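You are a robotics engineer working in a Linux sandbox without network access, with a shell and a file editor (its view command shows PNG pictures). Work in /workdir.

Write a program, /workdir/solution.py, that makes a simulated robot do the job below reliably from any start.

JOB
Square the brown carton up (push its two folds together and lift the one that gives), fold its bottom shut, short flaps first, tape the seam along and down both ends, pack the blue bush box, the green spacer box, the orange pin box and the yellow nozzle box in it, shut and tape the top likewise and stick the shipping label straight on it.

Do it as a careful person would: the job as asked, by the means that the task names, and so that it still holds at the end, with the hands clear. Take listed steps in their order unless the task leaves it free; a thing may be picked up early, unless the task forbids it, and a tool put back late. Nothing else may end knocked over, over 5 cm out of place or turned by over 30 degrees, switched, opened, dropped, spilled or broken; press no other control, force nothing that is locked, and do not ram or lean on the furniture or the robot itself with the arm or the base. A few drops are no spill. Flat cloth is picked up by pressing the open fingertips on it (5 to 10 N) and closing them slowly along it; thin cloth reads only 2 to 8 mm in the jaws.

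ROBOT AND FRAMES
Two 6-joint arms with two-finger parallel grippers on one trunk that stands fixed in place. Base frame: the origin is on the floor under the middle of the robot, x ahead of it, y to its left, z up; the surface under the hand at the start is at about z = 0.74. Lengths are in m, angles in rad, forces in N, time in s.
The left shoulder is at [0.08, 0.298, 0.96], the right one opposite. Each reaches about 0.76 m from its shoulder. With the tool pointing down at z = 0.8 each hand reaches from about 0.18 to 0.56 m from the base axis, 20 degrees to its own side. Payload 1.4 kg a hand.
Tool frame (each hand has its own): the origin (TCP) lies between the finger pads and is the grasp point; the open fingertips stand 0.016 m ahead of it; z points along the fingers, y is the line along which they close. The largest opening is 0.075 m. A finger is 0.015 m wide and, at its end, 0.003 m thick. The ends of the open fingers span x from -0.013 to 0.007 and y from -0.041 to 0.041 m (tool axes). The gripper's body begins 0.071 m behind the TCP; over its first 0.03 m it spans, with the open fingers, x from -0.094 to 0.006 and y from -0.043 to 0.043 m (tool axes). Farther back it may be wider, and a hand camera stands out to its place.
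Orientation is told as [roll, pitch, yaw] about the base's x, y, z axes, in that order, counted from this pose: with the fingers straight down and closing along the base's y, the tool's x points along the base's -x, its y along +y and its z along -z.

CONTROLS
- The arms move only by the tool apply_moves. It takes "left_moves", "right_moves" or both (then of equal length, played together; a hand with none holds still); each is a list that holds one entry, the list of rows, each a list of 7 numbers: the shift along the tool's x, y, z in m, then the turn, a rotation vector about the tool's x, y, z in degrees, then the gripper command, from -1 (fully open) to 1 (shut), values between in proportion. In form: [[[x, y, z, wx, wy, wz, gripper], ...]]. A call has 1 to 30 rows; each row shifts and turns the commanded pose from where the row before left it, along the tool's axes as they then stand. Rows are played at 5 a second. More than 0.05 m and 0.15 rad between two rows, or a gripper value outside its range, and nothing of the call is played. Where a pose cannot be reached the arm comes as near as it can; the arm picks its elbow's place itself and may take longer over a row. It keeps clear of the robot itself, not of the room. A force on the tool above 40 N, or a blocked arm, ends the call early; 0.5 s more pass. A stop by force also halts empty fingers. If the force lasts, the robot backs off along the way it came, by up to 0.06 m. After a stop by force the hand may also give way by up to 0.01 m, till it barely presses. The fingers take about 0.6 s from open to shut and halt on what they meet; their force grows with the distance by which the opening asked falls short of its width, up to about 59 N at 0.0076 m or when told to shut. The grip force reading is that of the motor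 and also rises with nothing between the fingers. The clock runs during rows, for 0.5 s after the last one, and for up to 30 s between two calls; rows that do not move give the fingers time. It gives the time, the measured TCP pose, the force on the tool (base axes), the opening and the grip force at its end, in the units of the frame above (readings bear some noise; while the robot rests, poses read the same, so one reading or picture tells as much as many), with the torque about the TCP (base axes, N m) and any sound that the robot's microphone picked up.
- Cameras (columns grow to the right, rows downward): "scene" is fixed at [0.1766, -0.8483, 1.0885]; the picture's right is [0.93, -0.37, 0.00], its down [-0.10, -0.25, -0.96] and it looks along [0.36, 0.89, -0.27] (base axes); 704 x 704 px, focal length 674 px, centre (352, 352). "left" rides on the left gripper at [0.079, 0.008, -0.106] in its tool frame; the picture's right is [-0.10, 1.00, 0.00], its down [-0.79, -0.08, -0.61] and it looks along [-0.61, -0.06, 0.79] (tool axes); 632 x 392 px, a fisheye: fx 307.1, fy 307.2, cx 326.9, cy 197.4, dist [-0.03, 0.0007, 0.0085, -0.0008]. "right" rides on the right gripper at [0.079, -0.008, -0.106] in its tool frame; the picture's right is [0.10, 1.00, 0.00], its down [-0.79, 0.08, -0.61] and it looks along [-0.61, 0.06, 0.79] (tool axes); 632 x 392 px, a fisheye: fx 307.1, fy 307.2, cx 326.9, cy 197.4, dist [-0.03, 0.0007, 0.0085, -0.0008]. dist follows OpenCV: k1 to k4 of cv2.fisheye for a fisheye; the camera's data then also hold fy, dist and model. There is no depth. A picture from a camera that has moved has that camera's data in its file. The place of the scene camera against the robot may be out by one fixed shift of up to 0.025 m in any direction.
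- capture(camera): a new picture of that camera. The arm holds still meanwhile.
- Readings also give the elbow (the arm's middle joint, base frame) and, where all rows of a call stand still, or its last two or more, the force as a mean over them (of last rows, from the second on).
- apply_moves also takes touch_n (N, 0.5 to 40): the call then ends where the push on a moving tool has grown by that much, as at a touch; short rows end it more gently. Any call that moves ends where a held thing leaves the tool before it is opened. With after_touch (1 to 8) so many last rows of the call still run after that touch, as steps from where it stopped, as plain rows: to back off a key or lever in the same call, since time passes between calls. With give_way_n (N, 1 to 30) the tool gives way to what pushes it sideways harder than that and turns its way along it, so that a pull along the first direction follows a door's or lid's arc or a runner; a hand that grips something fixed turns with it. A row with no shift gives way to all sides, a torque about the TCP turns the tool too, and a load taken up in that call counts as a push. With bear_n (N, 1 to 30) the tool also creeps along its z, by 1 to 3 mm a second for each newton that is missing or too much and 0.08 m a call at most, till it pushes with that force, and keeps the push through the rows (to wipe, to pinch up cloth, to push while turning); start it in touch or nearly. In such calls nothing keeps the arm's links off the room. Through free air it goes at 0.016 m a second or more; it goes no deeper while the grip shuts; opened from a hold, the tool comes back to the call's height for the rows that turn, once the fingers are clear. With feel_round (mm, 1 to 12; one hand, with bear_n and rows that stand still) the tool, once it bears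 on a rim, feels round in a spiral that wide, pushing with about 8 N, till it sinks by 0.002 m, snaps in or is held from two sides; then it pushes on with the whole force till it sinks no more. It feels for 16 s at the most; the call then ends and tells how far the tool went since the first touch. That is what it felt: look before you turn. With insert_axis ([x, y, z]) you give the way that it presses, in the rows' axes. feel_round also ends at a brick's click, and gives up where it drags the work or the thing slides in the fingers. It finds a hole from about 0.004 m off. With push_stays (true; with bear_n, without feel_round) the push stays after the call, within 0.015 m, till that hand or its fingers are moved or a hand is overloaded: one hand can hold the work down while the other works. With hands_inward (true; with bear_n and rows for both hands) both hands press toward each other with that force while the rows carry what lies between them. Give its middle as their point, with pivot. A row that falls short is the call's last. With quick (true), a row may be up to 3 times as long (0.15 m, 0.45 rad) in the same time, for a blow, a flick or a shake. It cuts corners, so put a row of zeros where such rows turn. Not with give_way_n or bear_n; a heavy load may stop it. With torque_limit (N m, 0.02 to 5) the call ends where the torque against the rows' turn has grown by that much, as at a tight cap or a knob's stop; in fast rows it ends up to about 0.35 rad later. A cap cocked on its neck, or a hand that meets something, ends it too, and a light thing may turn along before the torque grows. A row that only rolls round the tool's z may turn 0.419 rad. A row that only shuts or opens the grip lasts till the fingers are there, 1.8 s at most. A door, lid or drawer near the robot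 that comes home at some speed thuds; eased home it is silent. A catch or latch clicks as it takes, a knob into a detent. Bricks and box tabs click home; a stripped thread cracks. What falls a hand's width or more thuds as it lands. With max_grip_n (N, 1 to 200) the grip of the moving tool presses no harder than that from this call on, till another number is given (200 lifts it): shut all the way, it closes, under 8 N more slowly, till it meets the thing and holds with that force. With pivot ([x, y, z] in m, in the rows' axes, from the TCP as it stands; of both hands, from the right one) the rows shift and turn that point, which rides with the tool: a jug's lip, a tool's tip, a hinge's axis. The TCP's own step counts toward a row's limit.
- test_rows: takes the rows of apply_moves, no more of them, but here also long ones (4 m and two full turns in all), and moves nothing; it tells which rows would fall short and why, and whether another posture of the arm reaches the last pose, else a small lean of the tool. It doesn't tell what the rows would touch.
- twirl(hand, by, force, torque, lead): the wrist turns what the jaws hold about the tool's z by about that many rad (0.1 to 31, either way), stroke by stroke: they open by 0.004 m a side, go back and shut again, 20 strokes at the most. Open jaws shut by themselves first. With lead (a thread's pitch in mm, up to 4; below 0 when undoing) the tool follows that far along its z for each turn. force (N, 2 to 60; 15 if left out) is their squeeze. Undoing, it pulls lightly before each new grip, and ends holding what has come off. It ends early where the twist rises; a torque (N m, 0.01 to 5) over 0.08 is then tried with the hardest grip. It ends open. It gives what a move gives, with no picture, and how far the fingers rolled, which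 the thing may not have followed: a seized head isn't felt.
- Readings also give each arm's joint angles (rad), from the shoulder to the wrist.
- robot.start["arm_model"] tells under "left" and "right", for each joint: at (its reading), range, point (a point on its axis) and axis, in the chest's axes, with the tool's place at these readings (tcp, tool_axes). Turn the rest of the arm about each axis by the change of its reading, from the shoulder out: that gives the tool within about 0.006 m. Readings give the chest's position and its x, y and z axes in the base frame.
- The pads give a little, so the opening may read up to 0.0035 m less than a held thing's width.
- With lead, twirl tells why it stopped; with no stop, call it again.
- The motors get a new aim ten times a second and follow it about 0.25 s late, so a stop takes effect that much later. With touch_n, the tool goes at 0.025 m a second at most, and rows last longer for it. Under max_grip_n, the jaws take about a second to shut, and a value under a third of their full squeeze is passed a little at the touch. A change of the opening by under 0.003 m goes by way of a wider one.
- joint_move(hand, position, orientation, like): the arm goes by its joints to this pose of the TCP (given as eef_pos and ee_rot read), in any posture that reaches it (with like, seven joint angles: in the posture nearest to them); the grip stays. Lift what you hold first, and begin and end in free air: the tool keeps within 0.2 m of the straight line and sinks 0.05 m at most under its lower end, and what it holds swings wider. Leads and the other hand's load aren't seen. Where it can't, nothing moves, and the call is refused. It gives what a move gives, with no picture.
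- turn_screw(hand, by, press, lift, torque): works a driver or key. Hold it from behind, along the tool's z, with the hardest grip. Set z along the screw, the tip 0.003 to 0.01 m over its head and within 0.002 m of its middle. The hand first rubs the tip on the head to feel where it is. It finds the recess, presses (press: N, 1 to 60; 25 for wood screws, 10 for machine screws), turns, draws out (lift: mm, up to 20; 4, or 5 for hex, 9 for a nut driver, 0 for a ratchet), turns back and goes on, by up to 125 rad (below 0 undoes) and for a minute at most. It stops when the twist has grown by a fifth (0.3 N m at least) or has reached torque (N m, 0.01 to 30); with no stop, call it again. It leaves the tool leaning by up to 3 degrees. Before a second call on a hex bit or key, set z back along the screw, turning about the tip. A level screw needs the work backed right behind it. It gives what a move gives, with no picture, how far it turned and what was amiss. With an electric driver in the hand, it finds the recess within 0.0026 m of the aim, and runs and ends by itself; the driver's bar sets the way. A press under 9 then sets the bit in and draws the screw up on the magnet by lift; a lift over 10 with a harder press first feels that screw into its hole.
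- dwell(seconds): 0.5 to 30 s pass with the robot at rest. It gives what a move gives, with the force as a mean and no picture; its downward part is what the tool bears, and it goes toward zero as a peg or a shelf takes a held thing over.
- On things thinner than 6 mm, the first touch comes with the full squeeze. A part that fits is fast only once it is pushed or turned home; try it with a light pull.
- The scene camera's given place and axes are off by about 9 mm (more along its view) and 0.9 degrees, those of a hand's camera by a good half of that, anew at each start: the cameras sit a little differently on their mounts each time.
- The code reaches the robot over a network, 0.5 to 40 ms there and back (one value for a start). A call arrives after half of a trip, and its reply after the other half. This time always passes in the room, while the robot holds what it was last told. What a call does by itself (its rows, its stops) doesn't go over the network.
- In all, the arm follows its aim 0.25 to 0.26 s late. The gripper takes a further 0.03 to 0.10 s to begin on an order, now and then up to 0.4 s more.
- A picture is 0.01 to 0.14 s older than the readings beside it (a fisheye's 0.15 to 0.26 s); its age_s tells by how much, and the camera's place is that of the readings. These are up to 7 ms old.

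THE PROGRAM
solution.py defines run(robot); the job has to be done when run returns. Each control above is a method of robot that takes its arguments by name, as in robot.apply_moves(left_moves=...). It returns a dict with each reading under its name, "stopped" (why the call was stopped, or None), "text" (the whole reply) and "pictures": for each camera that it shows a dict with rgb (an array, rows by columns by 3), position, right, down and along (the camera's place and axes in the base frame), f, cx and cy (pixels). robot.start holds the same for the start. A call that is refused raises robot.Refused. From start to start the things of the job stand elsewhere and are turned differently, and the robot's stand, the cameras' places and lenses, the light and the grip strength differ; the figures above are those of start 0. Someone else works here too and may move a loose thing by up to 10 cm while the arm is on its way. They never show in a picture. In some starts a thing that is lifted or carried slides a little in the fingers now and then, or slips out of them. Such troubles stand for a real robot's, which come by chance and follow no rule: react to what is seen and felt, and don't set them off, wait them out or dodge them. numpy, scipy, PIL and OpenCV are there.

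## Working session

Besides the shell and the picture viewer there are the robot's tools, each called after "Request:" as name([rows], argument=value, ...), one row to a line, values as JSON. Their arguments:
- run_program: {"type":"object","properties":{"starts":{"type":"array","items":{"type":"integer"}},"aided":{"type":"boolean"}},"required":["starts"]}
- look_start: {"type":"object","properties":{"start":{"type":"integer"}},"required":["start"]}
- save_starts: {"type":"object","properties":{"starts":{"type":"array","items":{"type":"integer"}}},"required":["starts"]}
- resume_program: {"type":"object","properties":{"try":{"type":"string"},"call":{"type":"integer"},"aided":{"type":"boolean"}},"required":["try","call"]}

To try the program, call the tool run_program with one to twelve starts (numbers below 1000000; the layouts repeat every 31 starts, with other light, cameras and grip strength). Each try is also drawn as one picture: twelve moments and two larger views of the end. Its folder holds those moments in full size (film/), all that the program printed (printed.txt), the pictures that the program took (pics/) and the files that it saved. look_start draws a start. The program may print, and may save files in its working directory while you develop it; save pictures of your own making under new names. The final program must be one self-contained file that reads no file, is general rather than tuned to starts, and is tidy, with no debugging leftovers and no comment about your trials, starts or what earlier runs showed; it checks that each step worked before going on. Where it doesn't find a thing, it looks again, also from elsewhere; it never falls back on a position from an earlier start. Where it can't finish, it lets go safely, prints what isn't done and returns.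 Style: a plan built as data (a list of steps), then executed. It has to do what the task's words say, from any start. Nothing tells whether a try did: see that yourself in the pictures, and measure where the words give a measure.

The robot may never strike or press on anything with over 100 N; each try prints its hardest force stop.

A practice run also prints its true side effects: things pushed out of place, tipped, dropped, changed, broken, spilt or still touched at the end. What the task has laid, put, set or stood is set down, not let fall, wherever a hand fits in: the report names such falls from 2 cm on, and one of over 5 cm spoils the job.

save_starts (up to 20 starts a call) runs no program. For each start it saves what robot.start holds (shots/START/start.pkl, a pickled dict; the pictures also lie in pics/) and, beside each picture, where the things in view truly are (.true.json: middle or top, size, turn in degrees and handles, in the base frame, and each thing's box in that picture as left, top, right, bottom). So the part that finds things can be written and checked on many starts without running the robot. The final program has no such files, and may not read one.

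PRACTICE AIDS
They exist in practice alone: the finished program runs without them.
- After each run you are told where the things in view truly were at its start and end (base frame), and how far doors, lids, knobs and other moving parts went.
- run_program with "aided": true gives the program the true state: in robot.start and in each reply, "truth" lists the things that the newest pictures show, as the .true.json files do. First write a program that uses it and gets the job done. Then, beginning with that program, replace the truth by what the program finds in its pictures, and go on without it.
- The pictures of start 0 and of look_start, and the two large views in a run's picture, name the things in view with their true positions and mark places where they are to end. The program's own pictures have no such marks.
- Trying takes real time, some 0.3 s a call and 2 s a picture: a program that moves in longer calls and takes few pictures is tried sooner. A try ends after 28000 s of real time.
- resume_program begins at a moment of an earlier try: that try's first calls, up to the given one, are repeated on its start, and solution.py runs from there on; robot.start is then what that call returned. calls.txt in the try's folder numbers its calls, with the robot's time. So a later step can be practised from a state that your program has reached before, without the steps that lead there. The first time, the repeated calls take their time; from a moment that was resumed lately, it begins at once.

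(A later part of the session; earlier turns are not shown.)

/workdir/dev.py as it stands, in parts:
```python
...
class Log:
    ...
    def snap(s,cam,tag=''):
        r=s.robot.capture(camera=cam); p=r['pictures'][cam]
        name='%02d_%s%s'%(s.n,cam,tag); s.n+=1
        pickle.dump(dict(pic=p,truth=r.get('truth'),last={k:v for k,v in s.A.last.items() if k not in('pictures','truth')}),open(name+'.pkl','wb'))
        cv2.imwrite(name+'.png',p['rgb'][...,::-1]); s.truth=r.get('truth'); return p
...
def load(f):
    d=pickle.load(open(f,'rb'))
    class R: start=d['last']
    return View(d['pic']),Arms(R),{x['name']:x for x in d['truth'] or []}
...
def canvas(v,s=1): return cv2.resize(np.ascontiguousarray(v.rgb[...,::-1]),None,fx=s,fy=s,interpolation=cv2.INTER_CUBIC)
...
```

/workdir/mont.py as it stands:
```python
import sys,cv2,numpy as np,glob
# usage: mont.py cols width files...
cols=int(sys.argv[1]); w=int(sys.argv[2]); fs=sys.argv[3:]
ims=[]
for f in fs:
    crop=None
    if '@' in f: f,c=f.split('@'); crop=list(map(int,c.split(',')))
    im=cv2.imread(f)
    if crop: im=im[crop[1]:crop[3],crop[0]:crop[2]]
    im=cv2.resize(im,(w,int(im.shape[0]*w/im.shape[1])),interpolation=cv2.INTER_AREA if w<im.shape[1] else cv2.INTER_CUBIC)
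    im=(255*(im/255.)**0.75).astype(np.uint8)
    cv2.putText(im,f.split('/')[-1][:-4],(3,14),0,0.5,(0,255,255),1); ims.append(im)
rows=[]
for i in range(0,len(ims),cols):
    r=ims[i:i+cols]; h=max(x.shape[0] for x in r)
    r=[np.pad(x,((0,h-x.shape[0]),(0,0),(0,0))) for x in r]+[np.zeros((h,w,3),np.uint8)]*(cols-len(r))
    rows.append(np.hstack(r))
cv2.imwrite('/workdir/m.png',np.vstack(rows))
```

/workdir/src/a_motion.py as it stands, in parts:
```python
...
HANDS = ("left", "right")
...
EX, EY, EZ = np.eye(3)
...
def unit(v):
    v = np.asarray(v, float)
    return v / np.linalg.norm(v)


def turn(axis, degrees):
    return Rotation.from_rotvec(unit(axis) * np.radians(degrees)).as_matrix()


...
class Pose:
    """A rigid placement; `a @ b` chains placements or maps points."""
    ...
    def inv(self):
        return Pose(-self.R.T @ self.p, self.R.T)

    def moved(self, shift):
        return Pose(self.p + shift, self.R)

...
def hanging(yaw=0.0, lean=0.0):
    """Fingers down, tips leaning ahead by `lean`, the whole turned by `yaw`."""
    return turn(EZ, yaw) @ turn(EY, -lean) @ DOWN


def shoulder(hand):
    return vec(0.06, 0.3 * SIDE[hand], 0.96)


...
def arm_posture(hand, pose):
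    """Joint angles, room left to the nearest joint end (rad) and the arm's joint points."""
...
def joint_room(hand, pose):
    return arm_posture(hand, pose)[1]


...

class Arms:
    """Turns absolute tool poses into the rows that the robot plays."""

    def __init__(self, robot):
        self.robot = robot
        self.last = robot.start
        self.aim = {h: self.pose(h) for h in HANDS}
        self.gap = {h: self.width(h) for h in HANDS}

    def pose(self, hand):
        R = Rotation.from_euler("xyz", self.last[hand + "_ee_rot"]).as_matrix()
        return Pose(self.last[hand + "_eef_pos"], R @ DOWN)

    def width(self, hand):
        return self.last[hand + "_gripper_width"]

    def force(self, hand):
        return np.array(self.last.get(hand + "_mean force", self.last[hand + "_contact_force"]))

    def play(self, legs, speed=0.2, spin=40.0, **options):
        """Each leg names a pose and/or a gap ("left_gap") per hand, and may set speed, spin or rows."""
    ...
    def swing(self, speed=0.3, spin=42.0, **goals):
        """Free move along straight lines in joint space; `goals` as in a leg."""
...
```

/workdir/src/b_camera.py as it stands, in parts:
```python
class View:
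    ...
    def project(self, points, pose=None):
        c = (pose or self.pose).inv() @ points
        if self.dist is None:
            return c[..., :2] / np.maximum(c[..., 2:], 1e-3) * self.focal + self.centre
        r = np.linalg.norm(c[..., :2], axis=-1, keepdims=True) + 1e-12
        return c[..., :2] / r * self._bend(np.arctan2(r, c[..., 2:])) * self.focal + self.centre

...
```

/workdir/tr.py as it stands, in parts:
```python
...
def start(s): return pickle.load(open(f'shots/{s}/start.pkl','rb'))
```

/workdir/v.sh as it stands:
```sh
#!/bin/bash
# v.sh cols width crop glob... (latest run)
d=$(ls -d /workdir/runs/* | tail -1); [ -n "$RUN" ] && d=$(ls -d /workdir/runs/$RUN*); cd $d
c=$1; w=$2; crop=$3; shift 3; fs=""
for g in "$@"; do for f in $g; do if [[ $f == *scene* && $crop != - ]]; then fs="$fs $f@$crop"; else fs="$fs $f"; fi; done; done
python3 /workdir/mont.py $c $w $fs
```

View /workdir/m.png

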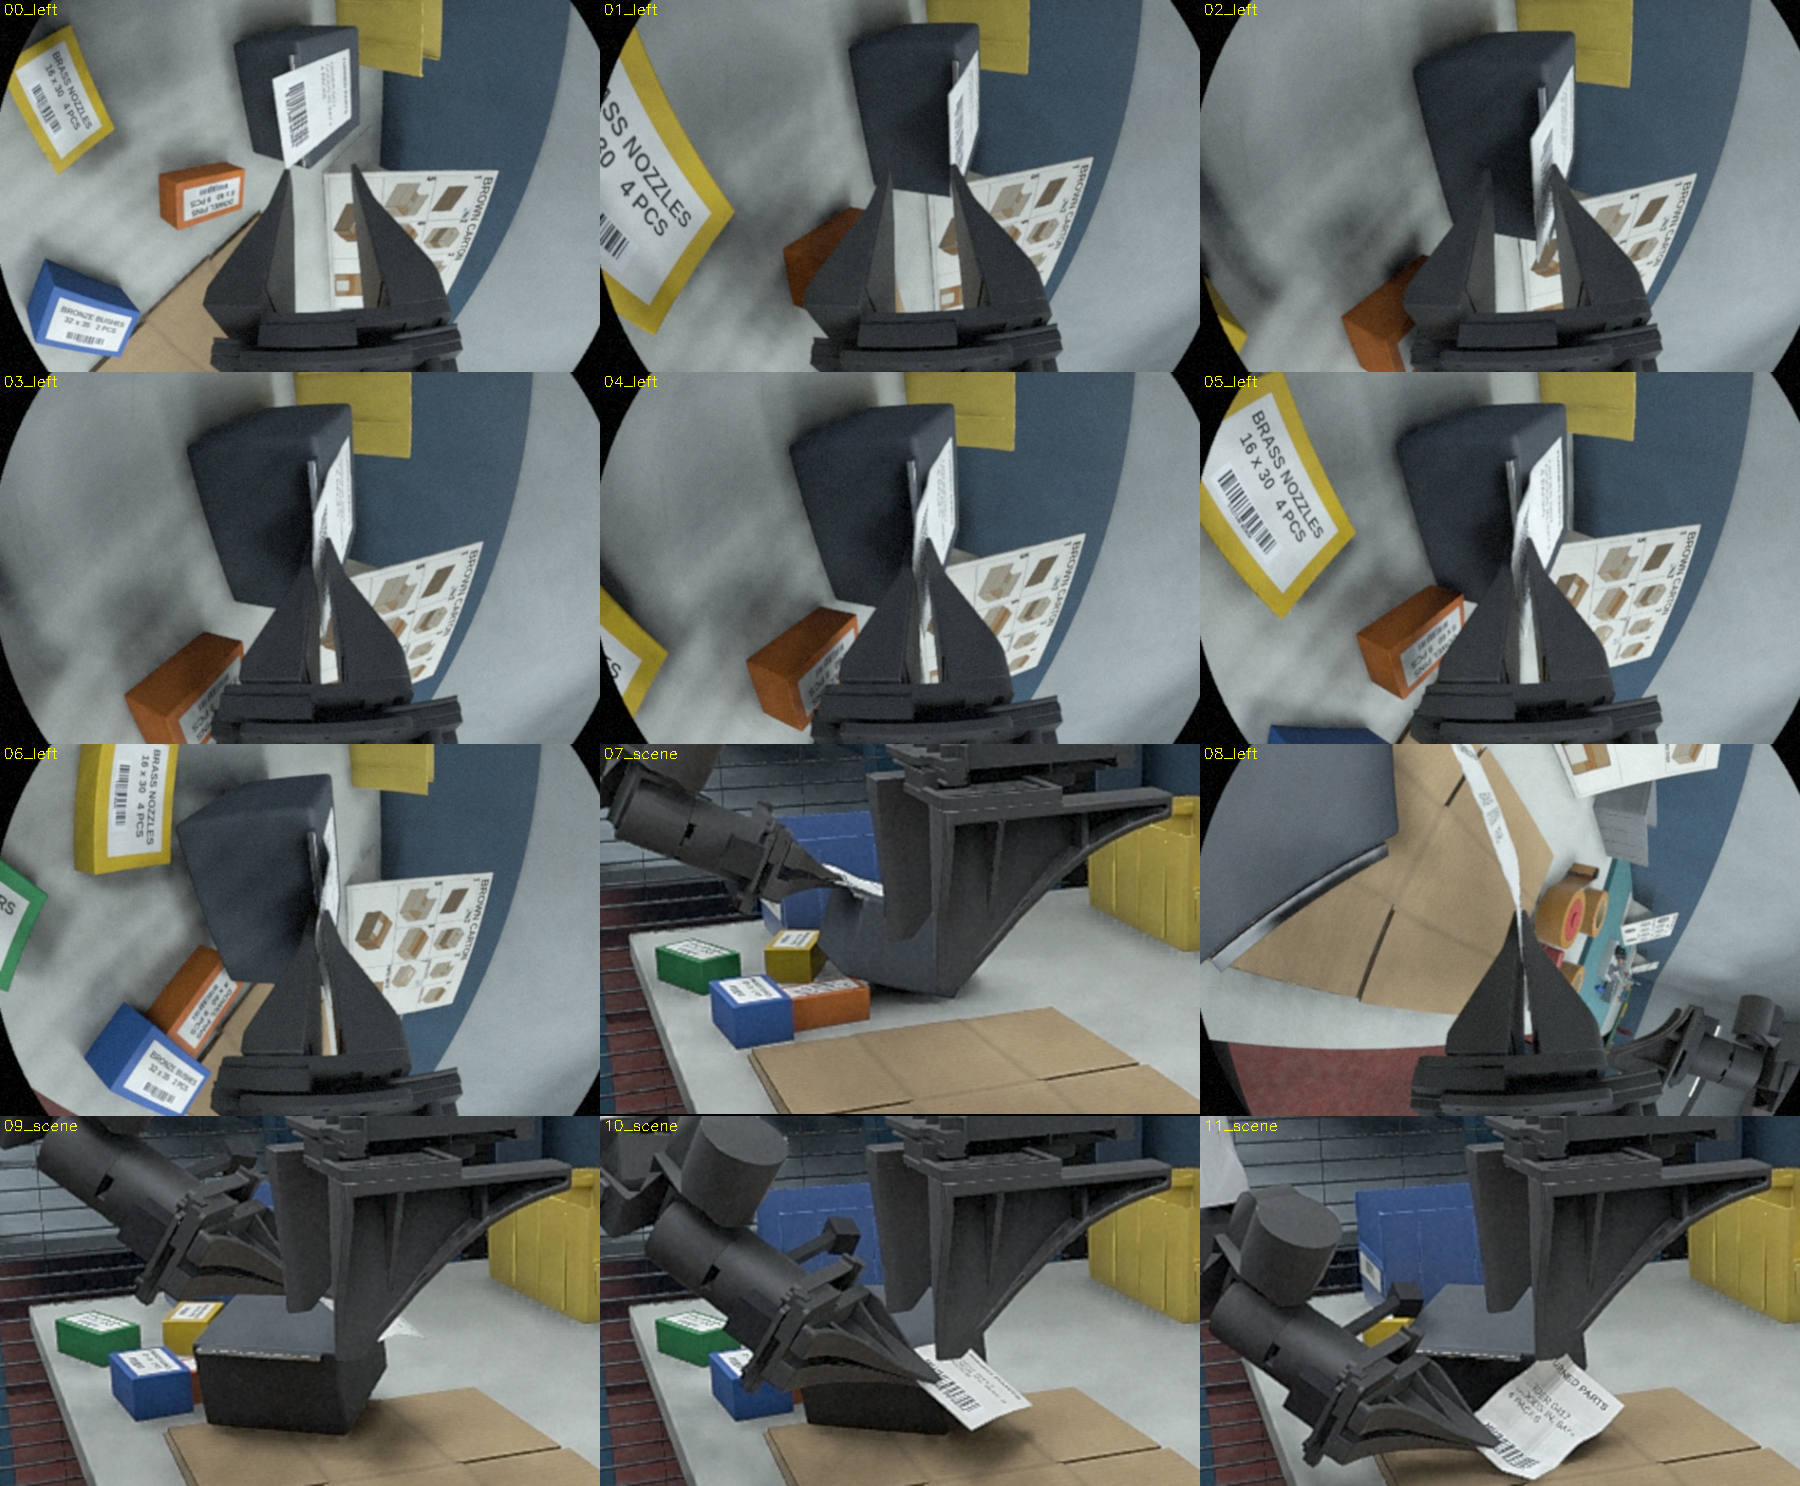

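```bash
cd /workdir && cat > solution.py <<'E'
import sys; sys.path.insert(0,'/workdir')
from g import *
def pinch(p,pitch,yaw=0,s=1): return Pose(p,hanging(yaw,90-pitch)@turn(EZ,90*s))
def lab(A,t=''): print(t,[(x['centre'],x['yaw'],x['tilt']) for x in A.last['truth'] if 'label' in x['name']],A.force('left').round(),A.width('left'),A.pose('left').p)
def run(robot):
    A=Arms(robot); L=Log(robot,A)
    A.swing(left=pinch([.50,.205,.90],30),left_gap=.03,right=Pose([.60,.03,.83],hanging(70,75)@turn(EZ,-90)).moved([-.03,-.03,.06]))
    A.play([dict(left=pinch([.52,.205,.827],15),right=A.aim['right'].moved([0,0,-.06]))]); L.snap('right')
    A.go('left',pinch([.556,.205,.827],15),speed=.05); lab(A); L.snap('right')
    A.play([dict(left_gap=0,rows=4)]); lab(A); L.snap('right'); L.snap('left')
    for p in ((.556,.835),(.55,.85),(.55,.87),(.55,.89),(.50,.90)):
        A.go('left',pinch([p[0],.205,p[1]],15),speed=.04); lab(A); L.snap('right')
if __name__=='__main__':
    print(arm_posture('right',Pose([.57,.0,.83],hanging(70,75)@turn(EZ,-90)))[:2])
E
python3 solution.py
```

```text
(array([ 0.378,  0.963,  1.831, -0.84 ,  0.764, -1.854]), np.float64(0.20489062798571034))
```

Request:
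run_program(starts=[0], aided=true)

```text
start 0: the program ran to its end; ended at 16 s after 18 calls; force stops 0; side effects: pk label is still touched; picture: runs/042_start0/film.png
truly, at the start (base frame, m): brown carton middle [0.45, -0.045, 0.742], turned -90.0 degrees; blue bush box middle [0.367, 0.144, 0.759], turned -154.0 degrees; brown carton inside top [0.405, -0.045, 0.828], turned -90.0 degrees; green spacer box middle [0.307, 0.296, 0.757], turned -155.0 degrees; orange pin box middle [0.516, 0.154, 0.755], turned 67.0 degrees; yellow nozzle box middle [0.435, 0.281, 0.758], turned -174.0 degrees; shipping label middle [0.62, 0.205, 0.815], turned -90.0 degrees; brown carton front bottom flap middle [0.356, -0.045, 0.742], turned to 0.0 degrees (shut 90.0, open 0.0); brown carton left bottom flap middle [0.36, -0.01, 0.749], turned to 0.0 degrees (shut 90.0, open 0.0); brown carton back bottom flap middle [0.356, -0.215, 0.752], turned to 0.0 degrees (shut 90.0, open 0.0); brown carton left wall middle [0.45, -0.01, 0.749], turned to 2.0 degrees (shut 90.0, open 0.0); brown carton right bottom flap middle [0.36, -0.25, 0.745], turned to -0.0 degrees (shut 90.0, open 0.0); brown carton back wall middle [0.45, -0.215, 0.752], turned to 178.0 degrees (shut 90.0, open 0.0); notes bin middle [0.52, 0.415, 0.802], turned -90.0 degrees; brown carton right wall middle [0.45, -0.25, 0.745], turned to 2.0 degrees (shut 90.0, open 0.0); brown carton left top flap middle [0.54, -0.01, 0.749], turned to 0.0 degrees (shut 90.0, open 0.0)
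truly, at the end (base frame, m): brown carton middle [0.45, -0.045, 0.742], turned -90.0 degrees; blue bush box middle [0.367, 0.144, 0.759], turned -154.0 degrees; brown carton inside top [0.405, -0.045, 0.828], turned -90.0 degrees; green spacer box middle [0.307, 0.296, 0.757], turned -155.0 degrees; orange pin box middle [0.516, 0.154, 0.755], turned 67.0 degrees; yellow nozzle box middle [0.435, 0.281, 0.758], turned -174.0 degrees; shipping label middle [0.559, 0.206, 0.858], turned -91.0 degrees; brown carton left top flap middle [0.54, -0.01, 0.749], turned to 0.0 degrees (shut 90.0, open 0.0); brown carton front top flap middle [0.544, -0.045, 0.742], turned to 0.0 degrees (shut 90.0, open 0.0); brown carton left wall middle [0.45, -0.01, 0.749], turned to 2.0 degrees (shut 90.0, open 0.0); label feeder middle [0.646, 0.205, 0.777], turned -90.0 degrees; brown carton left bottom flap middle [0.36, -0.01, 0.749], turned to 0.0 degrees (shut 90.0, open 0.0); brown carton back top flap middle [0.544, -0.215, 0.752], turned to 0.0 degrees (shut 90.0, open 0.0); brown carton front bottom flap middle [0.356, -0.045, 0.742], turned to 0.0 degrees (shut 90.0, open 0.0); notes bin middle [0.52, 0.415, 0.802], turned -90.0 degrees; brown carton back wall middle [0.45, -0.215, 0.752], turned to 178.0 degrees (shut 90.0, open 0.0)
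truly, parts that move: brown carton front bottom flap turns from 90 (shut) to 0 (open) degrees: 0 at the start, 0 to 0 on the way, 0 at the end; brown carton left bottom flap turns from 90 (shut) to 0 (open) degrees: 0 at the start, 0 to 0 on the way, 0 at the end; brown carton back bottom flap turns from 90 (shut) to 0 (open) degrees: 0 at the start, 0 to 0 on the way, 0 at the end; brown carton left wall turns from 90 (shut) to 0 (open) degrees: 2 at the start, 2 to 2 on the way, 2 at the end; brown carton right bottom flap turns from 90 (shut) to 0 (open) degrees: -0 at the start, -0 to -0 on the way, -0 at the end; brown carton back wall turns from 90 (shut) to 0 (open) degrees: 178 at the start, 178 to 178 on the way, 178 at the end; brown carton right wall turns from 90 (shut) to 0 (open) degrees: 2 at the start, 2 to 2 on the way, 2 at the end; brown carton left top flap turns from 90 (shut) to 0 (open) degrees: 0 at the start, 0 to 0 on the way, 0 at the end
 [([0.62, 0.205, 0.815], -90.0, 0), ([0.646, 0.205, 0.777], -90.0, 0)] [-1.  0.  2.] 0.0306 [0.555 0.206 0.829]
 [([0.622, 0.205, 0.82], -90.0, 0), ([0.646, 0.205, 0.777], -90.0, 0)] [-3. -1.  3.] 0.0001 [0.557 0.206 0.837]
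 [([0.622, 0.205, 0.821], -90.0, 2), ([0.646, 0.205, 0.777], -90.0, 0)] [ 4. -2. -4.] 0.0001 [0.557 0.206 0.84 ]
 [([0.614, 0.206, 0.827], -90.0, 12), ([0.646, 0.205, 0.777], -90.0, 0)] [ 1. -0. -1.] 0.0001 [0.55  0.205 0.851]
 [([0.612, 0.206, 0.836], -91.0, 24), ([0.646, 0.205, 0.777], -90.0, 0)] [ 0. -0. -2.] 0.0003 [0.551 0.206 0.87 ]
 [([0.608, 0.206, 0.849], -91.0, 33), ([0.646, 0.205, 0.777], -90.0, 0)] [ 2. -1. -3.] 0.0003 [0.551 0.205 0.89 ]
 [([0.559, 0.206, 0.857], -91.0, 34), ([0.646, 0.205, 0.777], -90.0, 0)] [ 1. -0. -1.] 0.0003 [0.501 0.205 0.898]
```

```bash
cd /workdir && ./v.sh 3 600 120,240,460,450 '[01]*.png'
```

```text
(no output)
```

View /workdir/m.png

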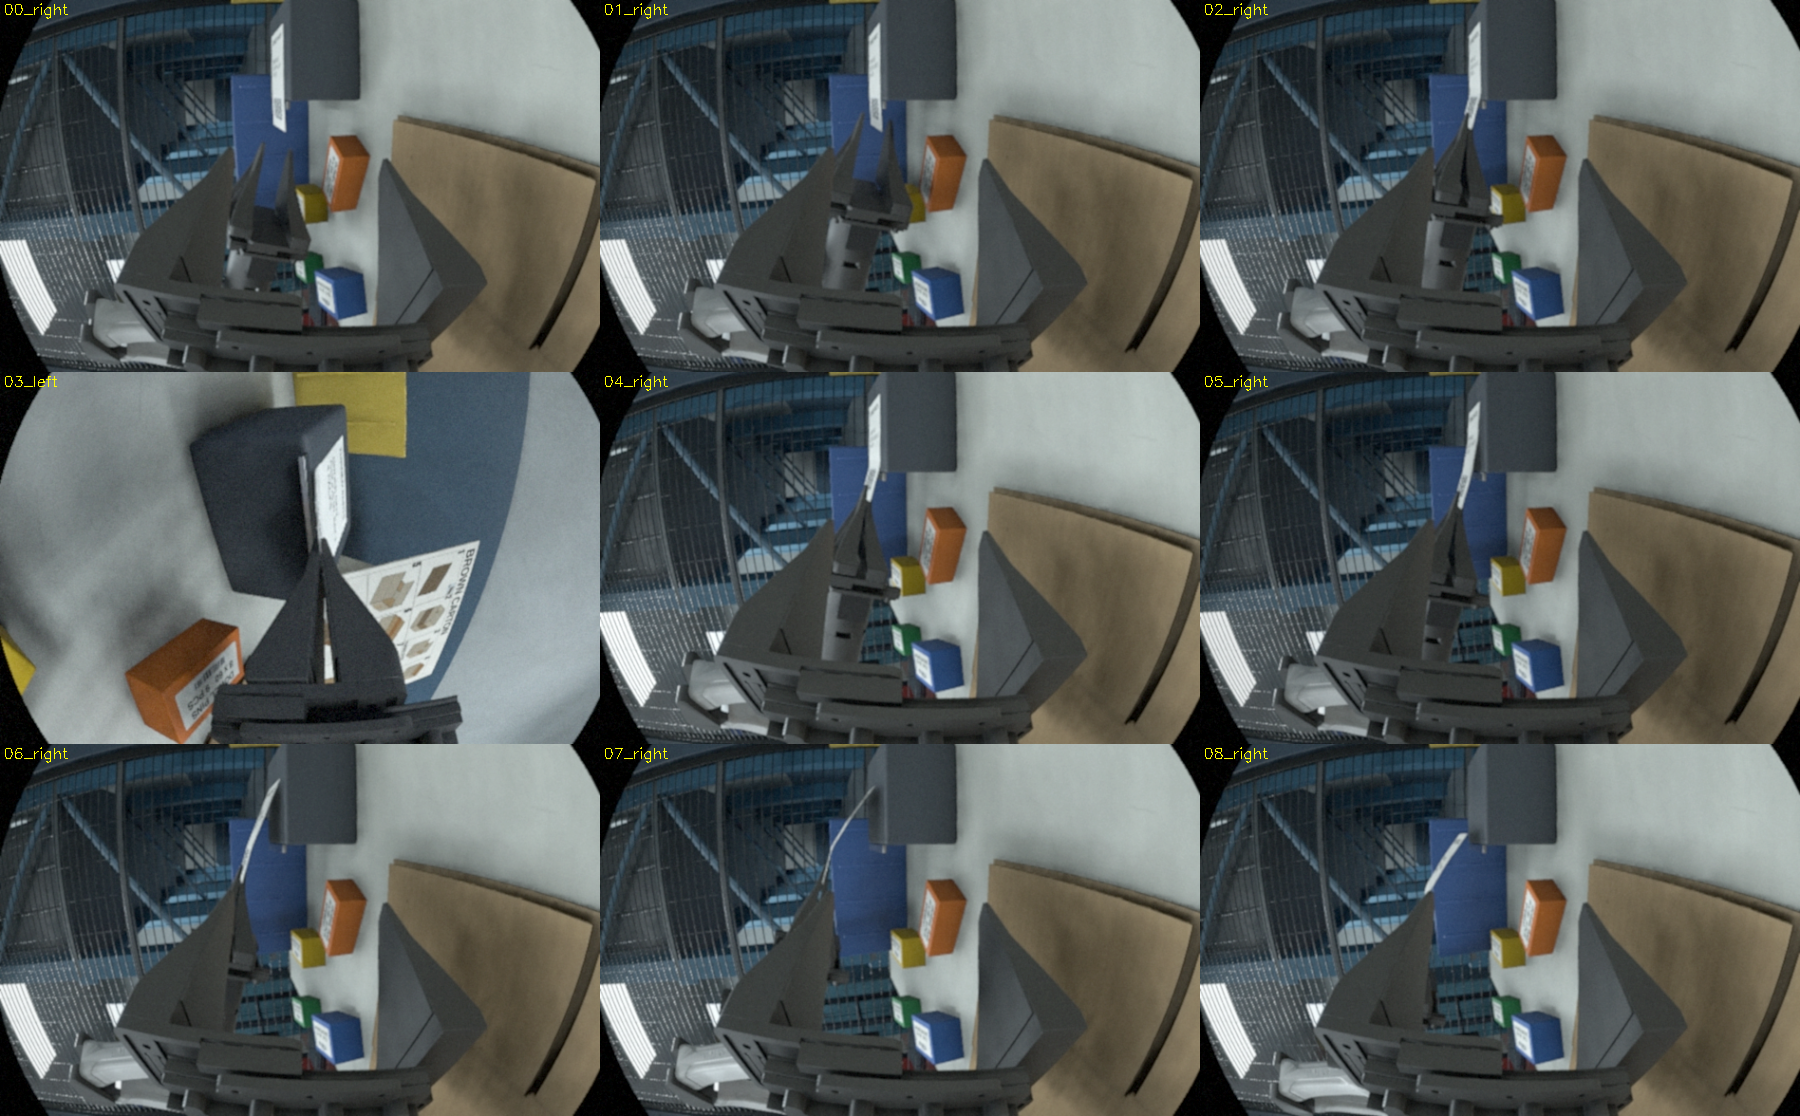

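```bash
cd /workdir && python3 - <<'E'
s=open('src/a_motion.py').read()
a=s.index('class Arms')
s=s[:a]+'''def chain(start, end, count):
    return np.linspace(start, end, count)


def gripper_balls(gap):
    """Balls (x, y, z, radius in tool axes) that fill the gripper and its camera."""
    balls = [chain((-0.044, 0, -0.10, 0.031), (-0.044, 0, -0.166, 0.033), 4),
             chain((-0.01, 0, -0.135, 0.008), (0.07, 0, -0.128, 0.008), 6), [(0.09, 0, -0.118, 0.017)]]
    balls += [chain((-0.08, y, -0.071, 0.015), (-0.008, y, -0.071, 0.015), 4) for y in (-0.03, 0, 0.03)]
    for side in (-1, 1):
        for x, z, r in ((-0.002, 0.013, 0.003), (-0.007, 0.004, 0.004), (0.001, 0.004, 0.004), (-0.012, -0.008, 0.005),
                        (0, -0.008, 0.006), (-0.025, -0.023, 0.007), (-0.003, -0.024, 0.009), (-0.005, -0.043, 0.012),
                        (-0.04, -0.04, 0.01), (-0.065, -0.05, 0.008), (-0.086, -0.055, 0.008)):
            balls.append([(x, side * (gap / 2 + r), z, r)])
    return np.vstack(balls)


def arm_balls(hand, pose, gap):
    """Balls (base frame) that fill the whole arm."""
    root, elbow, end, wrist = arm_posture(hand, pose)[2]
    motor = unit(np.cross(wrist - end, np.cross(EZ, root - shoulder(hand))))
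    bend = unit(np.cross(end - elbow, np.cross(EZ, root - shoulder(hand))))
    balls = gripper_balls(gap)
    balls[:, :3] = pose @ balls[:, :3]
    links = ((wrist, end, 0.036, 3), (wrist + 0.04 * motor, wrist + 0.07 * motor, 0.034, 2),
             (end, elbow + 0.06 * bend, 0.036, 8), (elbow, root, 0.042, 7))
    return np.vstack([balls] + [chain((*a, r), (*b, r), n) for a, b, r, n in links])


'''+s[a:]
open('src/a_motion.py','w').write(s)
E
cat > t6.py <<'E'
from dev import *
ims=[]
for f in ('runs/033_start0/00_scene.pkl','runs/034_start0/01_scene.pkl','runs/041_start0/10_scene.pkl'):
    v,A,T=load(f); im=canvas(v)
    for h in HANDS:
        B=arm_balls(h,A.pose(h),A.width(h)); uv=v.project(B[:,:3]); d=(v.pose.inv()@B[:,:3])[:,2]
        for p,r,z in zip(uv,B[:,3],d): cv2.circle(im,tuple(int(x) for x in p),int(r/z*v.focal[0]),(0,255,0) if h=='left' else (0,255,255),1)
    ims.append(im[:520,:600])
cv2.imwrite('m.png',np.hstack(ims))
E
python3 t6.py
```

```text
(no output)
```

View /workdir/m.png

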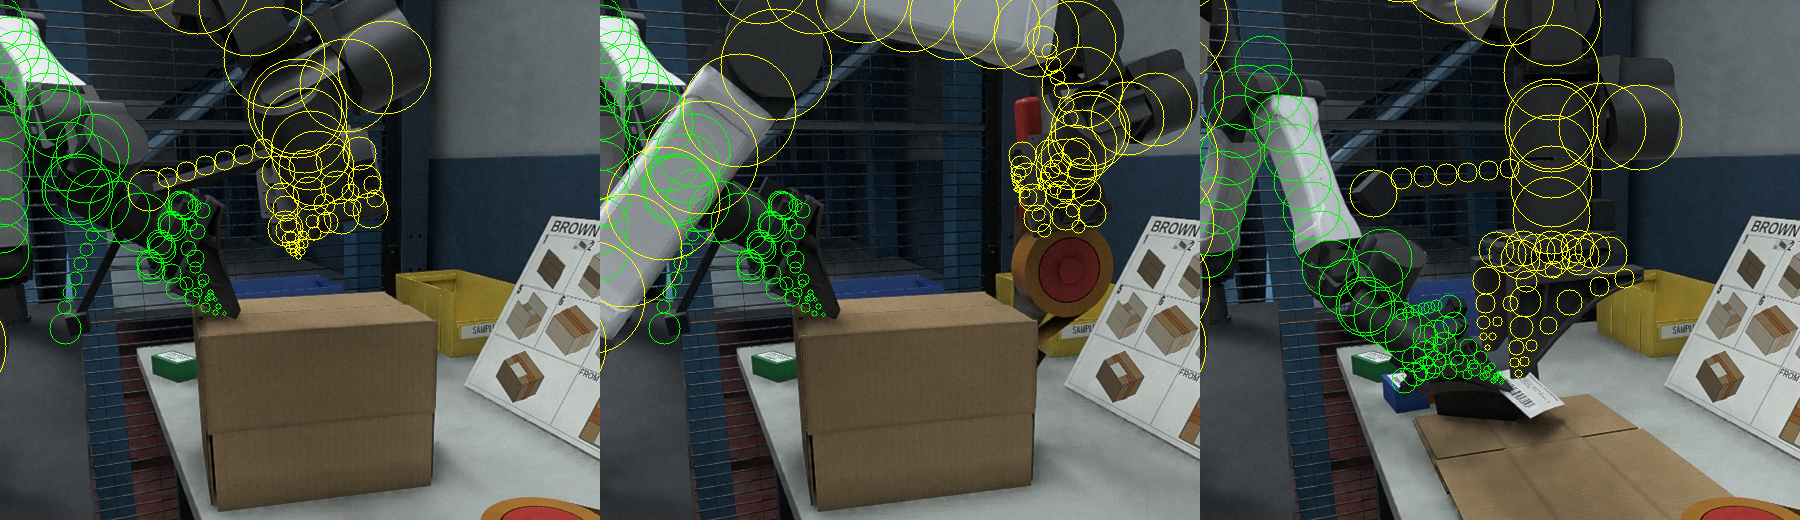

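```bash
cd /workdir && cat > solution.py <<'E'
import sys; sys.path.insert(0,'/workdir')
from dev import *
P=lambda x,y,z,yaw=0,lean=0,roll=0:Pose([x,y,z],turn(EX,roll)@hanging(yaw,lean))
S=[(P(.27,.26,1.0),P(.27,-.14,1.0)),(P(.29,.07,1.0,-10),P(.29,-.46,1.0)),
   (P(.42,.2,.98,-75,0),P(.42,-.32,.98,75,0)),(P(.5,.1,.96,-25,20),P(.5,-.2,.96,15,20)),
   (P(.36,.0,.94,60,10),P(.38,-.3,.94,-70,10)),(P(.40,.12,.95,-10,10,-35),P(.40,-.28,.95,0,10,35)),
   (P(.28,.36,1.2,10,65),P(.28,-.28,1.22,10,65))]
def run(robot):
    A=Arms(robot); L=Log(robot,A)
    for l,r in S:
        A.swing(left=l,right=r)
        if l is not S[-1][0]: L.snap('left'); L.snap('right')
    L.snap('scene')
if __name__=='__main__':
    from tr import *
    print([(joint_room('left',l).round(2),joint_room('right',r).round(2)) for l,r in S])
    c=np.array([start(s)['pictures']['scene']['position'] for s in range(31)]); print(c.min(0),c.max(0),c.mean(0))
    c=np.array([start(s)['left_eef_pos']+start(s)['right_eef_pos'] for s in range(31)]); print(c.min(0),c.max(0),c.mean(0))
E
python3 solution.py
```

```text
[(np.float64(0.14), np.float64(0.13)), (np.float64(0.07), np.float64(0.12)), (np.float64(0.09), np.float64(0.14)), (np.float64(0.39), np.float64(0.49)), (np.float64(0.13), np.float64(0.41)), (np.float64(0.78), np.float64(0.44)), (np.float64(0.55), np.float64(0.47))]
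[-0.487 -1.91   1.082] [ 0.28  -0.677  1.54 ] [ 0.014 -1.039  1.225]
[ 0.238  0.036  0.956  0.266 -0.274  0.958] [ 0.362  0.487  1.027  0.366 -0.05   1.02 ] [ 0.29   0.294  0.972  0.316 -0.177  0.974]
```

Request:
run_program(starts=[3,17,22,24,26,6], aided=true)

```text
start 3: the program ran to its end; ended at 21 s after 20 calls; force stops 0; side effects: none; picture: runs/043_start3/film.png
truly, at the start (base frame, m): brown carton middle [0.5, -0.045, 0.742], turned -90.0 degrees; blue bush box middle [0.539, 0.154, 0.759], turned 175.0 degrees; brown carton inside top [0.455, -0.045, 0.828], turned -90.0 degrees; green spacer box middle [0.392, 0.314, 0.757], turned -42.0 degrees; orange pin box middle [0.714, 0.098, 0.755], turned 75.0 degrees; yellow nozzle box middle [0.558, 0.26, 0.758], turned -22.0 degrees; shipping label middle [0.67, 0.205, 0.815], turned -90.0 degrees; brown carton front bottom flap middle [0.406, -0.045, 0.742], turned to 0.0 degrees (shut 90.0, open 0.0); brown carton left bottom flap middle [0.41, -0.01, 0.749], turned to 0.0 degrees (shut 90.0, open 0.0); brown carton back bottom flap middle [0.406, -0.215, 0.752], turned to 0.0 degrees (shut 90.0, open 0.0); brown carton right bottom flap middle [0.41, -0.25, 0.745], turned to -0.0 degrees (shut 90.0, open 0.0); brown carton left wall middle [0.5, -0.01, 0.749], turned to 2.0 degrees (shut 90.0, open 0.0); brown carton back wall middle [0.5, -0.215, 0.752], turned to 178.0 degrees (shut 90.0, open 0.0); brown carton right wall middle [0.5, -0.25, 0.745], turned to 2.0 degrees (shut 90.0, open 0.0); brown carton left top flap middle [0.59, -0.01, 0.749], turned to 0.0 degrees (shut 90.0, open 0.0); brown carton front top flap middle [0.594, -0.045, 0.742], turned to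 0.0 degrees (shut 90.0, open 0.0)
truly, at the end (base frame, m): brown carton middle [0.5, -0.045, 0.742], turned -90.0 degrees; blue bush box middle [0.539, 0.154, 0.759], turned 175.0 degrees; brown carton inside top [0.455, -0.045, 0.828], turned -90.0 degrees; green spacer box middle [0.392, 0.314, 0.757], turned -42.0 degrees; orange pin box middle [0.714, 0.098, 0.755], turned 75.0 degrees; yellow nozzle box middle [0.558, 0.26, 0.758], turned -22.0 degrees; shipping label middle [0.67, 0.205, 0.815], turned -90.0 degrees
truly, parts that move: brown carton front bottom flap turns from 90 (shut) to 0 (open) degrees: 0 at the start, 0 to 0 on the way, 0 at the end; brown carton left bottom flap turns from 90 (shut) to 0 (open) degrees: 0 at the start, 0 to 0 on the way, 0 at the end; brown carton back bottom flap turns from 90 (shut) to 0 (open) degrees: 0 at the start, 0 to 0 on the way, 0 at the end; brown carton right bottom flap turns from 90 (shut) to 0 (open) degrees: -0 at the start, -0 to -0 on the way, -0 at the end; brown carton left wall turns from 90 (shut) to 0 (open) degrees: 2 at the start, 2 to 2 on the way, 2 at the end; brown carton back wall turns from 90 (shut) to 0 (open) degrees: 178 at the start, 178 to 178 on the way, 178 at the end; brown carton right wall turns from 90 (shut) to 0 (open) degrees: 2 at the start, 2 to 2 on the way, 2 at the end; brown carton left top flap turns from 90 (shut) to 0 (open) degrees: 0 at the start, 0 to 0 on the way, 0 at the end

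start 17: the program ran to its end; ended at 21 s after 20 calls; force stops 0; side effects: none; picture: runs/043_start17/film.png
truly, at the start (base frame, m): brown carton middle [0.448, -0.19, 0.742], turned -62.0 degrees; blue bush box middle [0.32, 0.007, 0.759], turned -47.0 degrees; brown carton inside top [0.409, -0.211, 0.828], turned -62.0 degrees; green spacer box middle [0.341, 0.112, 0.757], turned -100.0 degrees; orange pin box middle [0.432, 0.05, 0.755], turned -172.0 degrees; yellow nozzle box middle [0.633, -0.106, 0.758], turned 93.0 degrees; shipping label middle [0.55, 0.047, 0.815], turned -77.0 degrees; brown carton left bottom flap middle [0.352, -0.202, 0.749], turned to 0.0 degrees (shut 90.0, open 0.0); brown carton front bottom flap middle [0.365, -0.235, 0.742], turned to 0.0 degrees (shut 90.0, open 0.0); notes bin middle [0.47, 0.265, 0.802], turned -90.0 degrees; brown carton left wall middle [0.431, -0.159, 0.749], turned to 2.0 degrees (shut 90.0, open 0.0); brown carton back bottom flap middle [0.446, -0.384, 0.752], turned to 0.0 degrees (shut 90.0, open 0.0); brown carton right bottom flap middle [0.466, -0.414, 0.745], turned to -0.0 degrees (shut 90.0, open 0.0); brown carton back wall middle [0.528, -0.34, 0.752], turned to 178.0 degrees (shut 90.0, open 0.0); brown carton left top flap middle [0.511, -0.117, 0.749], turned to 0.0 degrees (shut 90.0, open 0.0); brown carton right wall middle [0.545, -0.371, 0.745], turned to 2.0 degrees (shut 90.0, open 0.0)
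truly, at the end (base frame, m): brown carton middle [0.448, -0.19, 0.742], turned -62.0 degrees; blue bush box middle [0.32, 0.007, 0.759], turned -47.0 degrees; brown carton inside top [0.409, -0.211, 0.828], turned -62.0 degrees; green spacer box middle [0.341, 0.112, 0.757], turned -100.0 degrees; orange pin box middle [0.432, 0.05, 0.755], turned -172.0 degrees; yellow nozzle box middle [0.633, -0.106, 0.758], turned 93.0 degrees; shipping label middle [0.55, 0.047, 0.815], turned -77.0 degrees
truly, parts that move: brown carton left bottom flap turns from 90 (shut) to 0 (open) degrees: 0 at the start, 0 to 0 on the way, 0 at the end; brown carton front bottom flap turns from 90 (shut) to 0 (open) degrees: 0 at the start, 0 to 0 on the way, 0 at the end; brown carton left wall turns from 90 (shut) to 0 (open) degrees: 2 at the start, 2 to 2 on the way, 2 at the end; brown carton back bottom flap turns from 90 (shut) to 0 (open) degrees: 0 at the start, 0 to 0 on the way, 0 at the end; brown carton right bottom flap turns from 90 (shut) to 0 (open) degrees: -0 at the start, -0 to -0 on the way, -0 at the end; brown carton back wall turns from 90 (shut) to 0 (open) degrees: 178 at the start, 178 to 178 on the way, 178 at the end; brown carton left top flap turns from 90 (shut) to 0 (open) degrees: 0 at the start, 0 to 0 on the way, 0 at the end; brown carton right wall turns from 90 (shut) to 0 (open) degrees: 2 at the start, 2 to 2 on the way, 2 at the end

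start 22: the program ran to its end; ended at 22 s after 20 calls; force stops 0; side effects: none; picture: runs/043_start22/film.png
truly, at the start (base frame, m): blue bush box middle [0.431, 0.242, 0.759], turned 151.0 degrees; brown carton inside top [0.432, -0.206, 0.828], turned -79.0 degrees; green spacer box middle [0.573, 0.008, 0.757], turned 175.0 degrees; orange pin box middle [0.557, 0.134, 0.755], turned 170.0 degrees; yellow nozzle box middle [0.737, -0.049, 0.758], turned 84.0 degrees; shipping label middle [0.726, 0.076, 0.815], turned -96.0 degrees; brown carton left bottom flap middle [0.381, -0.18, 0.749], turned to 0.0 degrees (shut 90.0, open 0.0); brown carton front bottom flap middle [0.384, -0.215, 0.742], turned to 0.0 degrees (shut 90.0, open 0.0); brown carton left wall middle [0.469, -0.163, 0.749], turned to 2.0 degrees (shut 90.0, open 0.0); brown carton back bottom flap middle [0.415, -0.382, 0.752], turned to 0.0 degrees (shut 90.0, open 0.0); brown carton right bottom flap middle [0.426, -0.416, 0.745], turned to -0.0 degrees (shut 90.0, open 0.0); brown carton back wall middle [0.508, -0.365, 0.752], turned to 178.0 degrees (shut 90.0, open 0.0); brown carton left top flap middle [0.558, -0.146, 0.749], turned to 0.0 degrees (shut 90.0, open 0.0); brown carton front top flap middle [0.568, -0.18, 0.742], turned to 0.0 degrees (shut 90.0, open 0.0); brown carton right wall middle [0.514, -0.399, 0.745], turned to 2.0 degrees (shut 90.0, open 0.0); brown carton back top flap middle [0.6, -0.347, 0.752], turned to 0.0 degrees (shut 90.0, open 0.0)
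truly, at the end (base frame, m): brown carton middle [0.476, -0.198, 0.742], turned -79.0 degrees; blue bush box middle [0.431, 0.242, 0.759], turned 151.0 degrees; brown carton inside top [0.432, -0.206, 0.828], turned -79.0 degrees; green spacer box middle [0.573, 0.008, 0.757], turned 175.0 degrees; orange pin box middle [0.557, 0.134, 0.755], turned 170.0 degrees; yellow nozzle box middle [0.737, -0.049, 0.758], turned 84.0 degrees; shipping label middle [0.726, 0.076, 0.815], turned -96.0 degrees
truly, parts that move: brown carton left bottom flap turns from 90 (shut) to 0 (open) degrees: 0 at the start, 0 to 0 on the way, 0 at the end; brown carton front bottom flap turns from 90 (shut) to 0 (open) degrees: 0 at the start, 0 to 0 on the way, 0 at the end; brown carton left wall turns from 90 (shut) to 0 (open) degrees: 2 at the start, 2 to 2 on the way, 2 at the end; brown carton back bottom flap turns from 90 (shut) to 0 (open) degrees: 0 at the start, 0 to 0 on the way, 0 at the end; brown carton right bottom flap turns from 90 (shut) to 0 (open) degrees: -0 at the start, -0 to -0 on the way, -0 at the end; brown carton back wall turns from 90 (shut) to 0 (open) degrees: 178 at the start, 178 to 178 on the way, 178 at the end; brown carton left top flap turns from 90 (shut) to 0 (open) degrees: 0 at the start, 0 to 0 on the way, 0 at the end; brown carton front top flap turns from 90 (shut) to 0 (open) degrees: 0 at the start, 0 to 0 on the way, 0 at the end

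start 24: the program ran to its end; ended at 22 s after 20 calls; force stops 0; side effects: none; picture: runs/043_start24/film.png
truly, at the start (base frame, m): brown carton middle [0.501, -0.229, 0.742], turned -68.0 degrees; blue bush box middle [0.439, 0.017, 0.759], turned 77.0 degrees; brown carton inside top [0.46, -0.245, 0.828], turned -68.0 degrees; green spacer box middle [0.442, 0.179, 0.757], turned 103.0 degrees; orange pin box middle [0.72, -0.058, 0.755], turned -64.0 degrees; yellow nozzle box middle [0.561, -0.009, 0.758], turned -81.0 degrees; shipping label middle [0.744, 0.086, 0.815], turned -119.0 degrees; brown carton left bottom flap middle [0.405, -0.229, 0.749], turned to 0.0 degrees (shut 90.0, open 0.0); brown carton front bottom flap middle [0.414, -0.263, 0.742], turned to 0.0 degrees (shut 90.0, open 0.0); brown carton left wall middle [0.488, -0.196, 0.749], turned to 2.0 degrees (shut 90.0, open 0.0); brown carton left top flap middle [0.572, -0.163, 0.749], turned to 0.0 degrees (shut 90.0, open 0.0); brown carton back bottom flap middle [0.477, -0.421, 0.752], turned to 0.0 degrees (shut 90.0, open 0.0); brown carton front top flap middle [0.588, -0.194, 0.742], turned to 0.0 degrees (shut 90.0, open 0.0); notes bin middle [0.62, 0.265, 0.802], turned -90.0 degrees; brown carton right bottom flap middle [0.494, -0.452, 0.745], turned to -0.0 degrees (shut 90.0, open 0.0); brown carton back wall middle [0.564, -0.386, 0.752], turned to 178.0 degrees (shut 90.0, open 0.0)
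truly, at the end (base frame, m): brown carton middle [0.501, -0.229, 0.742], turned -68.0 degrees; blue bush box middle [0.439, 0.017, 0.759], turned 77.0 degrees; brown carton inside top [0.46, -0.245, 0.828], turned -68.0 degrees; green spacer box middle [0.442, 0.179, 0.757], turned 103.0 degrees; orange pin box middle [0.72, -0.058, 0.755], turned -64.0 degrees; yellow nozzle box middle [0.561, -0.009, 0.758], turned -81.0 degrees; shipping label middle [0.744, 0.086, 0.815], turned -119.0 degrees
truly, parts that move: brown carton left bottom flap turns from 90 (shut) to 0 (open) degrees: 0 at the start, 0 to 0 on the way, 0 at the end; brown carton front bottom flap turns from 90 (shut) to 0 (open) degrees: 0 at the start, 0 to 0 on the way, 0 at the end; brown carton left wall turns from 90 (shut) to 0 (open) degrees: 2 at the start, 2 to 2 on the way, 2 at the end; brown carton left top flap turns from 90 (shut) to 0 (open) degrees: 0 at the start, 0 to 0 on the way, 0 at the end; brown carton back bottom flap turns from 90 (shut) to 0 (open) degrees: 0 at the start, 0 to 0 on the way, 0 at the end; brown carton front top flap turns from 90 (shut) to 0 (open) degrees: 0 at the start, 0 to 0 on the way, 0 at the end; brown carton right bottom flap turns from 90 (shut) to 0 (open) degrees: -0 at the start, -0 to -0 on the way, -0 at the end; brown carton back wall turns from 90 (shut) to 0 (open) degrees: 178 at the start, 178 to 178 on the way, 178 at the end

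start 26: the program ran to its end; ended at 21 s after 20 calls; force stops 0; side effects: none; picture: runs/043_start26/film.png
truly, at the start (base frame, m): brown carton middle [0.48, -0.205, 0.742], turned -75.0 degrees; blue bush box middle [0.457, 0.002, 0.759], turned 176.0 degrees; brown carton inside top [0.437, -0.217, 0.828], turned -75.0 degrees; green spacer box middle [0.43, 0.169, 0.757], turned -56.0 degrees; orange pin box middle [0.633, -0.02, 0.755], turned 93.0 degrees; yellow nozzle box middle [0.604, 0.108, 0.758], turned 130.0 degrees; shipping label middle [0.746, 0.049, 0.815], turned -97.0 degrees; brown carton left bottom flap middle [0.384, -0.194, 0.749], turned to 0.0 degrees (shut 90.0, open 0.0); brown carton front bottom flap middle [0.389, -0.229, 0.742], turned to 0.0 degrees (shut 90.0, open 0.0); brown carton left wall middle [0.471, -0.171, 0.749], turned to 2.0 degrees (shut 90.0, open 0.0); brown carton back bottom flap middle [0.433, -0.394, 0.752], turned to 0.0 degrees (shut 90.0, open 0.0); brown carton left top flap middle [0.558, -0.148, 0.749], turned to 0.0 degrees (shut 90.0, open 0.0); brown carton front top flap middle [0.57, -0.181, 0.742], turned to 0.0 degrees (shut 90.0, open 0.0); brown carton back wall middle [0.524, -0.369, 0.752], turned to 178.0 degrees (shut 90.0, open 0.0); brown carton right bottom flap middle [0.446, -0.426, 0.745], turned to -0.0 degrees (shut 90.0, open 0.0); brown carton right wall middle [0.533, -0.403, 0.745], turned to 2.0 degrees (shut 90.0, open 0.0)
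truly, at the end (base frame, m): brown carton middle [0.48, -0.205, 0.742], turned -75.0 degrees; blue bush box middle [0.457, 0.002, 0.759], turned 176.0 degrees; brown carton inside top [0.437, -0.217, 0.828], turned -75.0 degrees; green spacer box middle [0.43, 0.169, 0.757], turned -56.0 degrees; orange pin box middle [0.633, -0.02, 0.755], turned 93.0 degrees; yellow nozzle box middle [0.604, 0.108, 0.758], turned 130.0 degrees; shipping label middle [0.746, 0.049, 0.815], turned -97.0 degrees
truly, parts that move: brown carton left bottom flap turns from 90 (shut) to 0 (open) degrees: 0 at the start, 0 to 0 on the way, 0 at the end; brown carton front bottom flap turns from 90 (shut) to 0 (open) degrees: 0 at the start, 0 to 0 on the way, 0 at the end; brown carton left wall turns from 90 (shut) to 0 (open) degrees: 2 at the start, 2 to 2 on the way, 2 at the end; brown carton back bottom flap turns from 90 (shut) to 0 (open) degrees: 0 at the start, 0 to 0 on the way, 0 at the end; brown carton left top flap turns from 90 (shut) to 0 (open) degrees: 0 at the start, 0 to 0 on the way, 0 at the end; brown carton front top flap turns from 90 (shut) to 0 (open) degrees: 0 at the start, 0 to 0 on the way, 0 at the end; brown carton back wall turns from 90 (shut) to 0 (open) degrees: 178 at the start, 178 to 178 on the way, 178 at the end; brown carton right bottom flap turns from 90 (shut) to 0 (open) degrees: -0 at the start, -0 to -0 on the way, -0 at the end

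start 6: the program ran to its end; ended at 21 s after 20 calls; force stops 0; side effects: none; picture: runs/043_start6/film.png
truly, at the start (base frame, m): brown carton middle [0.362, -0.198, 0.742], turned -80.0 degrees; blue bush box middle [0.356, -0.008, 0.759], turned 14.0 degrees; brown carton inside top [0.319, -0.206, 0.828], turned -80.0 degrees; green spacer box middle [0.387, 0.125, 0.757], turned 90.0 degrees; orange pin box middle [0.429, -0.006, 0.755], turned 5.0 degrees; yellow nozzle box middle [0.496, 0.128, 0.758], turned -3.0 degrees; shipping label middle [0.613, -0.021, 0.815], turned -63.0 degrees; brown carton front bottom flap middle [0.27, -0.214, 0.742], turned to 0.0 degrees (shut 90.0, open 0.0); brown carton left bottom flap middle [0.268, -0.179, 0.749], turned to 0.0 degrees (shut 90.0, open 0.0); brown carton left wall middle [0.356, -0.163, 0.749], turned to 2.0 degrees (shut 90.0, open 0.0); brown carton back bottom flap middle [0.3, -0.382, 0.752], turned to 0.0 degrees (shut 90.0, open 0.0); brown carton back wall middle [0.392, -0.365, 0.752], turned to 178.0 degrees (shut 90.0, open 0.0); brown carton right bottom flap middle [0.31, -0.415, 0.745], turned to -0.0 degrees (shut 90.0, open 0.0); brown carton right wall middle [0.399, -0.4, 0.745], turned to 2.0 degrees (shut 90.0, open 0.0); brown carton left top flap middle [0.445, -0.147, 0.749], turned to 0.0 degrees (shut 90.0, open 0.0); brown carton front top flap middle [0.455, -0.181, 0.742], turned to 0.0 degrees (shut 90.0, open 0.0)
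truly, at the end (base frame, m): brown carton middle [0.362, -0.198, 0.742], turned -80.0 degrees; blue bush box middle [0.356, -0.008, 0.759], turned 14.0 degrees; brown carton inside top [0.319, -0.206, 0.828], turned -80.0 degrees; green spacer box middle [0.387, 0.125, 0.757], turned 90.0 degrees; orange pin box middle [0.429, -0.006, 0.755], turned 5.0 degrees; yellow nozzle box middle [0.496, 0.128, 0.758], turned -3.0 degrees; shipping label middle [0.613, -0.021, 0.815], turned -63.0 degrees
truly, parts that move: brown carton front bottom flap turns from 90 (shut) to 0 (open) degrees: 0 at the start, 0 to 0 on the way, 0 at the end; brown carton left bottom flap turns from 90 (shut) to 0 (open) degrees: 0 at the start, 0 to 0 on the way, 0 at the end; brown carton left wall turns from 90 (shut) to 0 (open) degrees: 2 at the start, 2 to 2 on the way, 2 at the end; brown carton back bottom flap turns from 90 (shut) to 0 (open) degrees: 0 at the start, 0 to 0 on the way, 0 at the end; brown carton back wall turns from 90 (shut) to 0 (open) degrees: 178 at the start, 178 to 178 on the way, 178 at the end; brown carton right bottom flap turns from 90 (shut) to 0 (open) degrees: -0 at the start, -0 to -0 on the way, -0 at the end; brown carton right wall turns from 90 (shut) to 0 (open) degrees: 2 at the start, 2 to 2 on the way, 2 at the end; brown carton left top flap turns from 90 (shut) to 0 (open) degrees: 0 at the start, 0 to 0 on the way, 0 at the end
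```

```bash
cd /workdir; RUN=044 ./v.sh 4 470 - '[01]*.png'
```

```text
ls: cannot access '/workdir/runs/044*': No such file or directory
[ WARN:0@0.016] global loadsave.cpp:275 findDecoder imread_('[01]*.png'): can't open/read file: check file path/integrity
Traceback (most recent call last):
  File "/workdir/mont.py", line 10, in <module>
    im=cv2.resize(im,(w,int(im.shape[0]*w/im.shape[1])),interpolation=cv2.INTER_AREA if w<im.shape[1] else cv2.INTER_CUBIC)
                            ^^^^^^^^
AttributeError: 'NoneType' object has no attribute 'shape'
```

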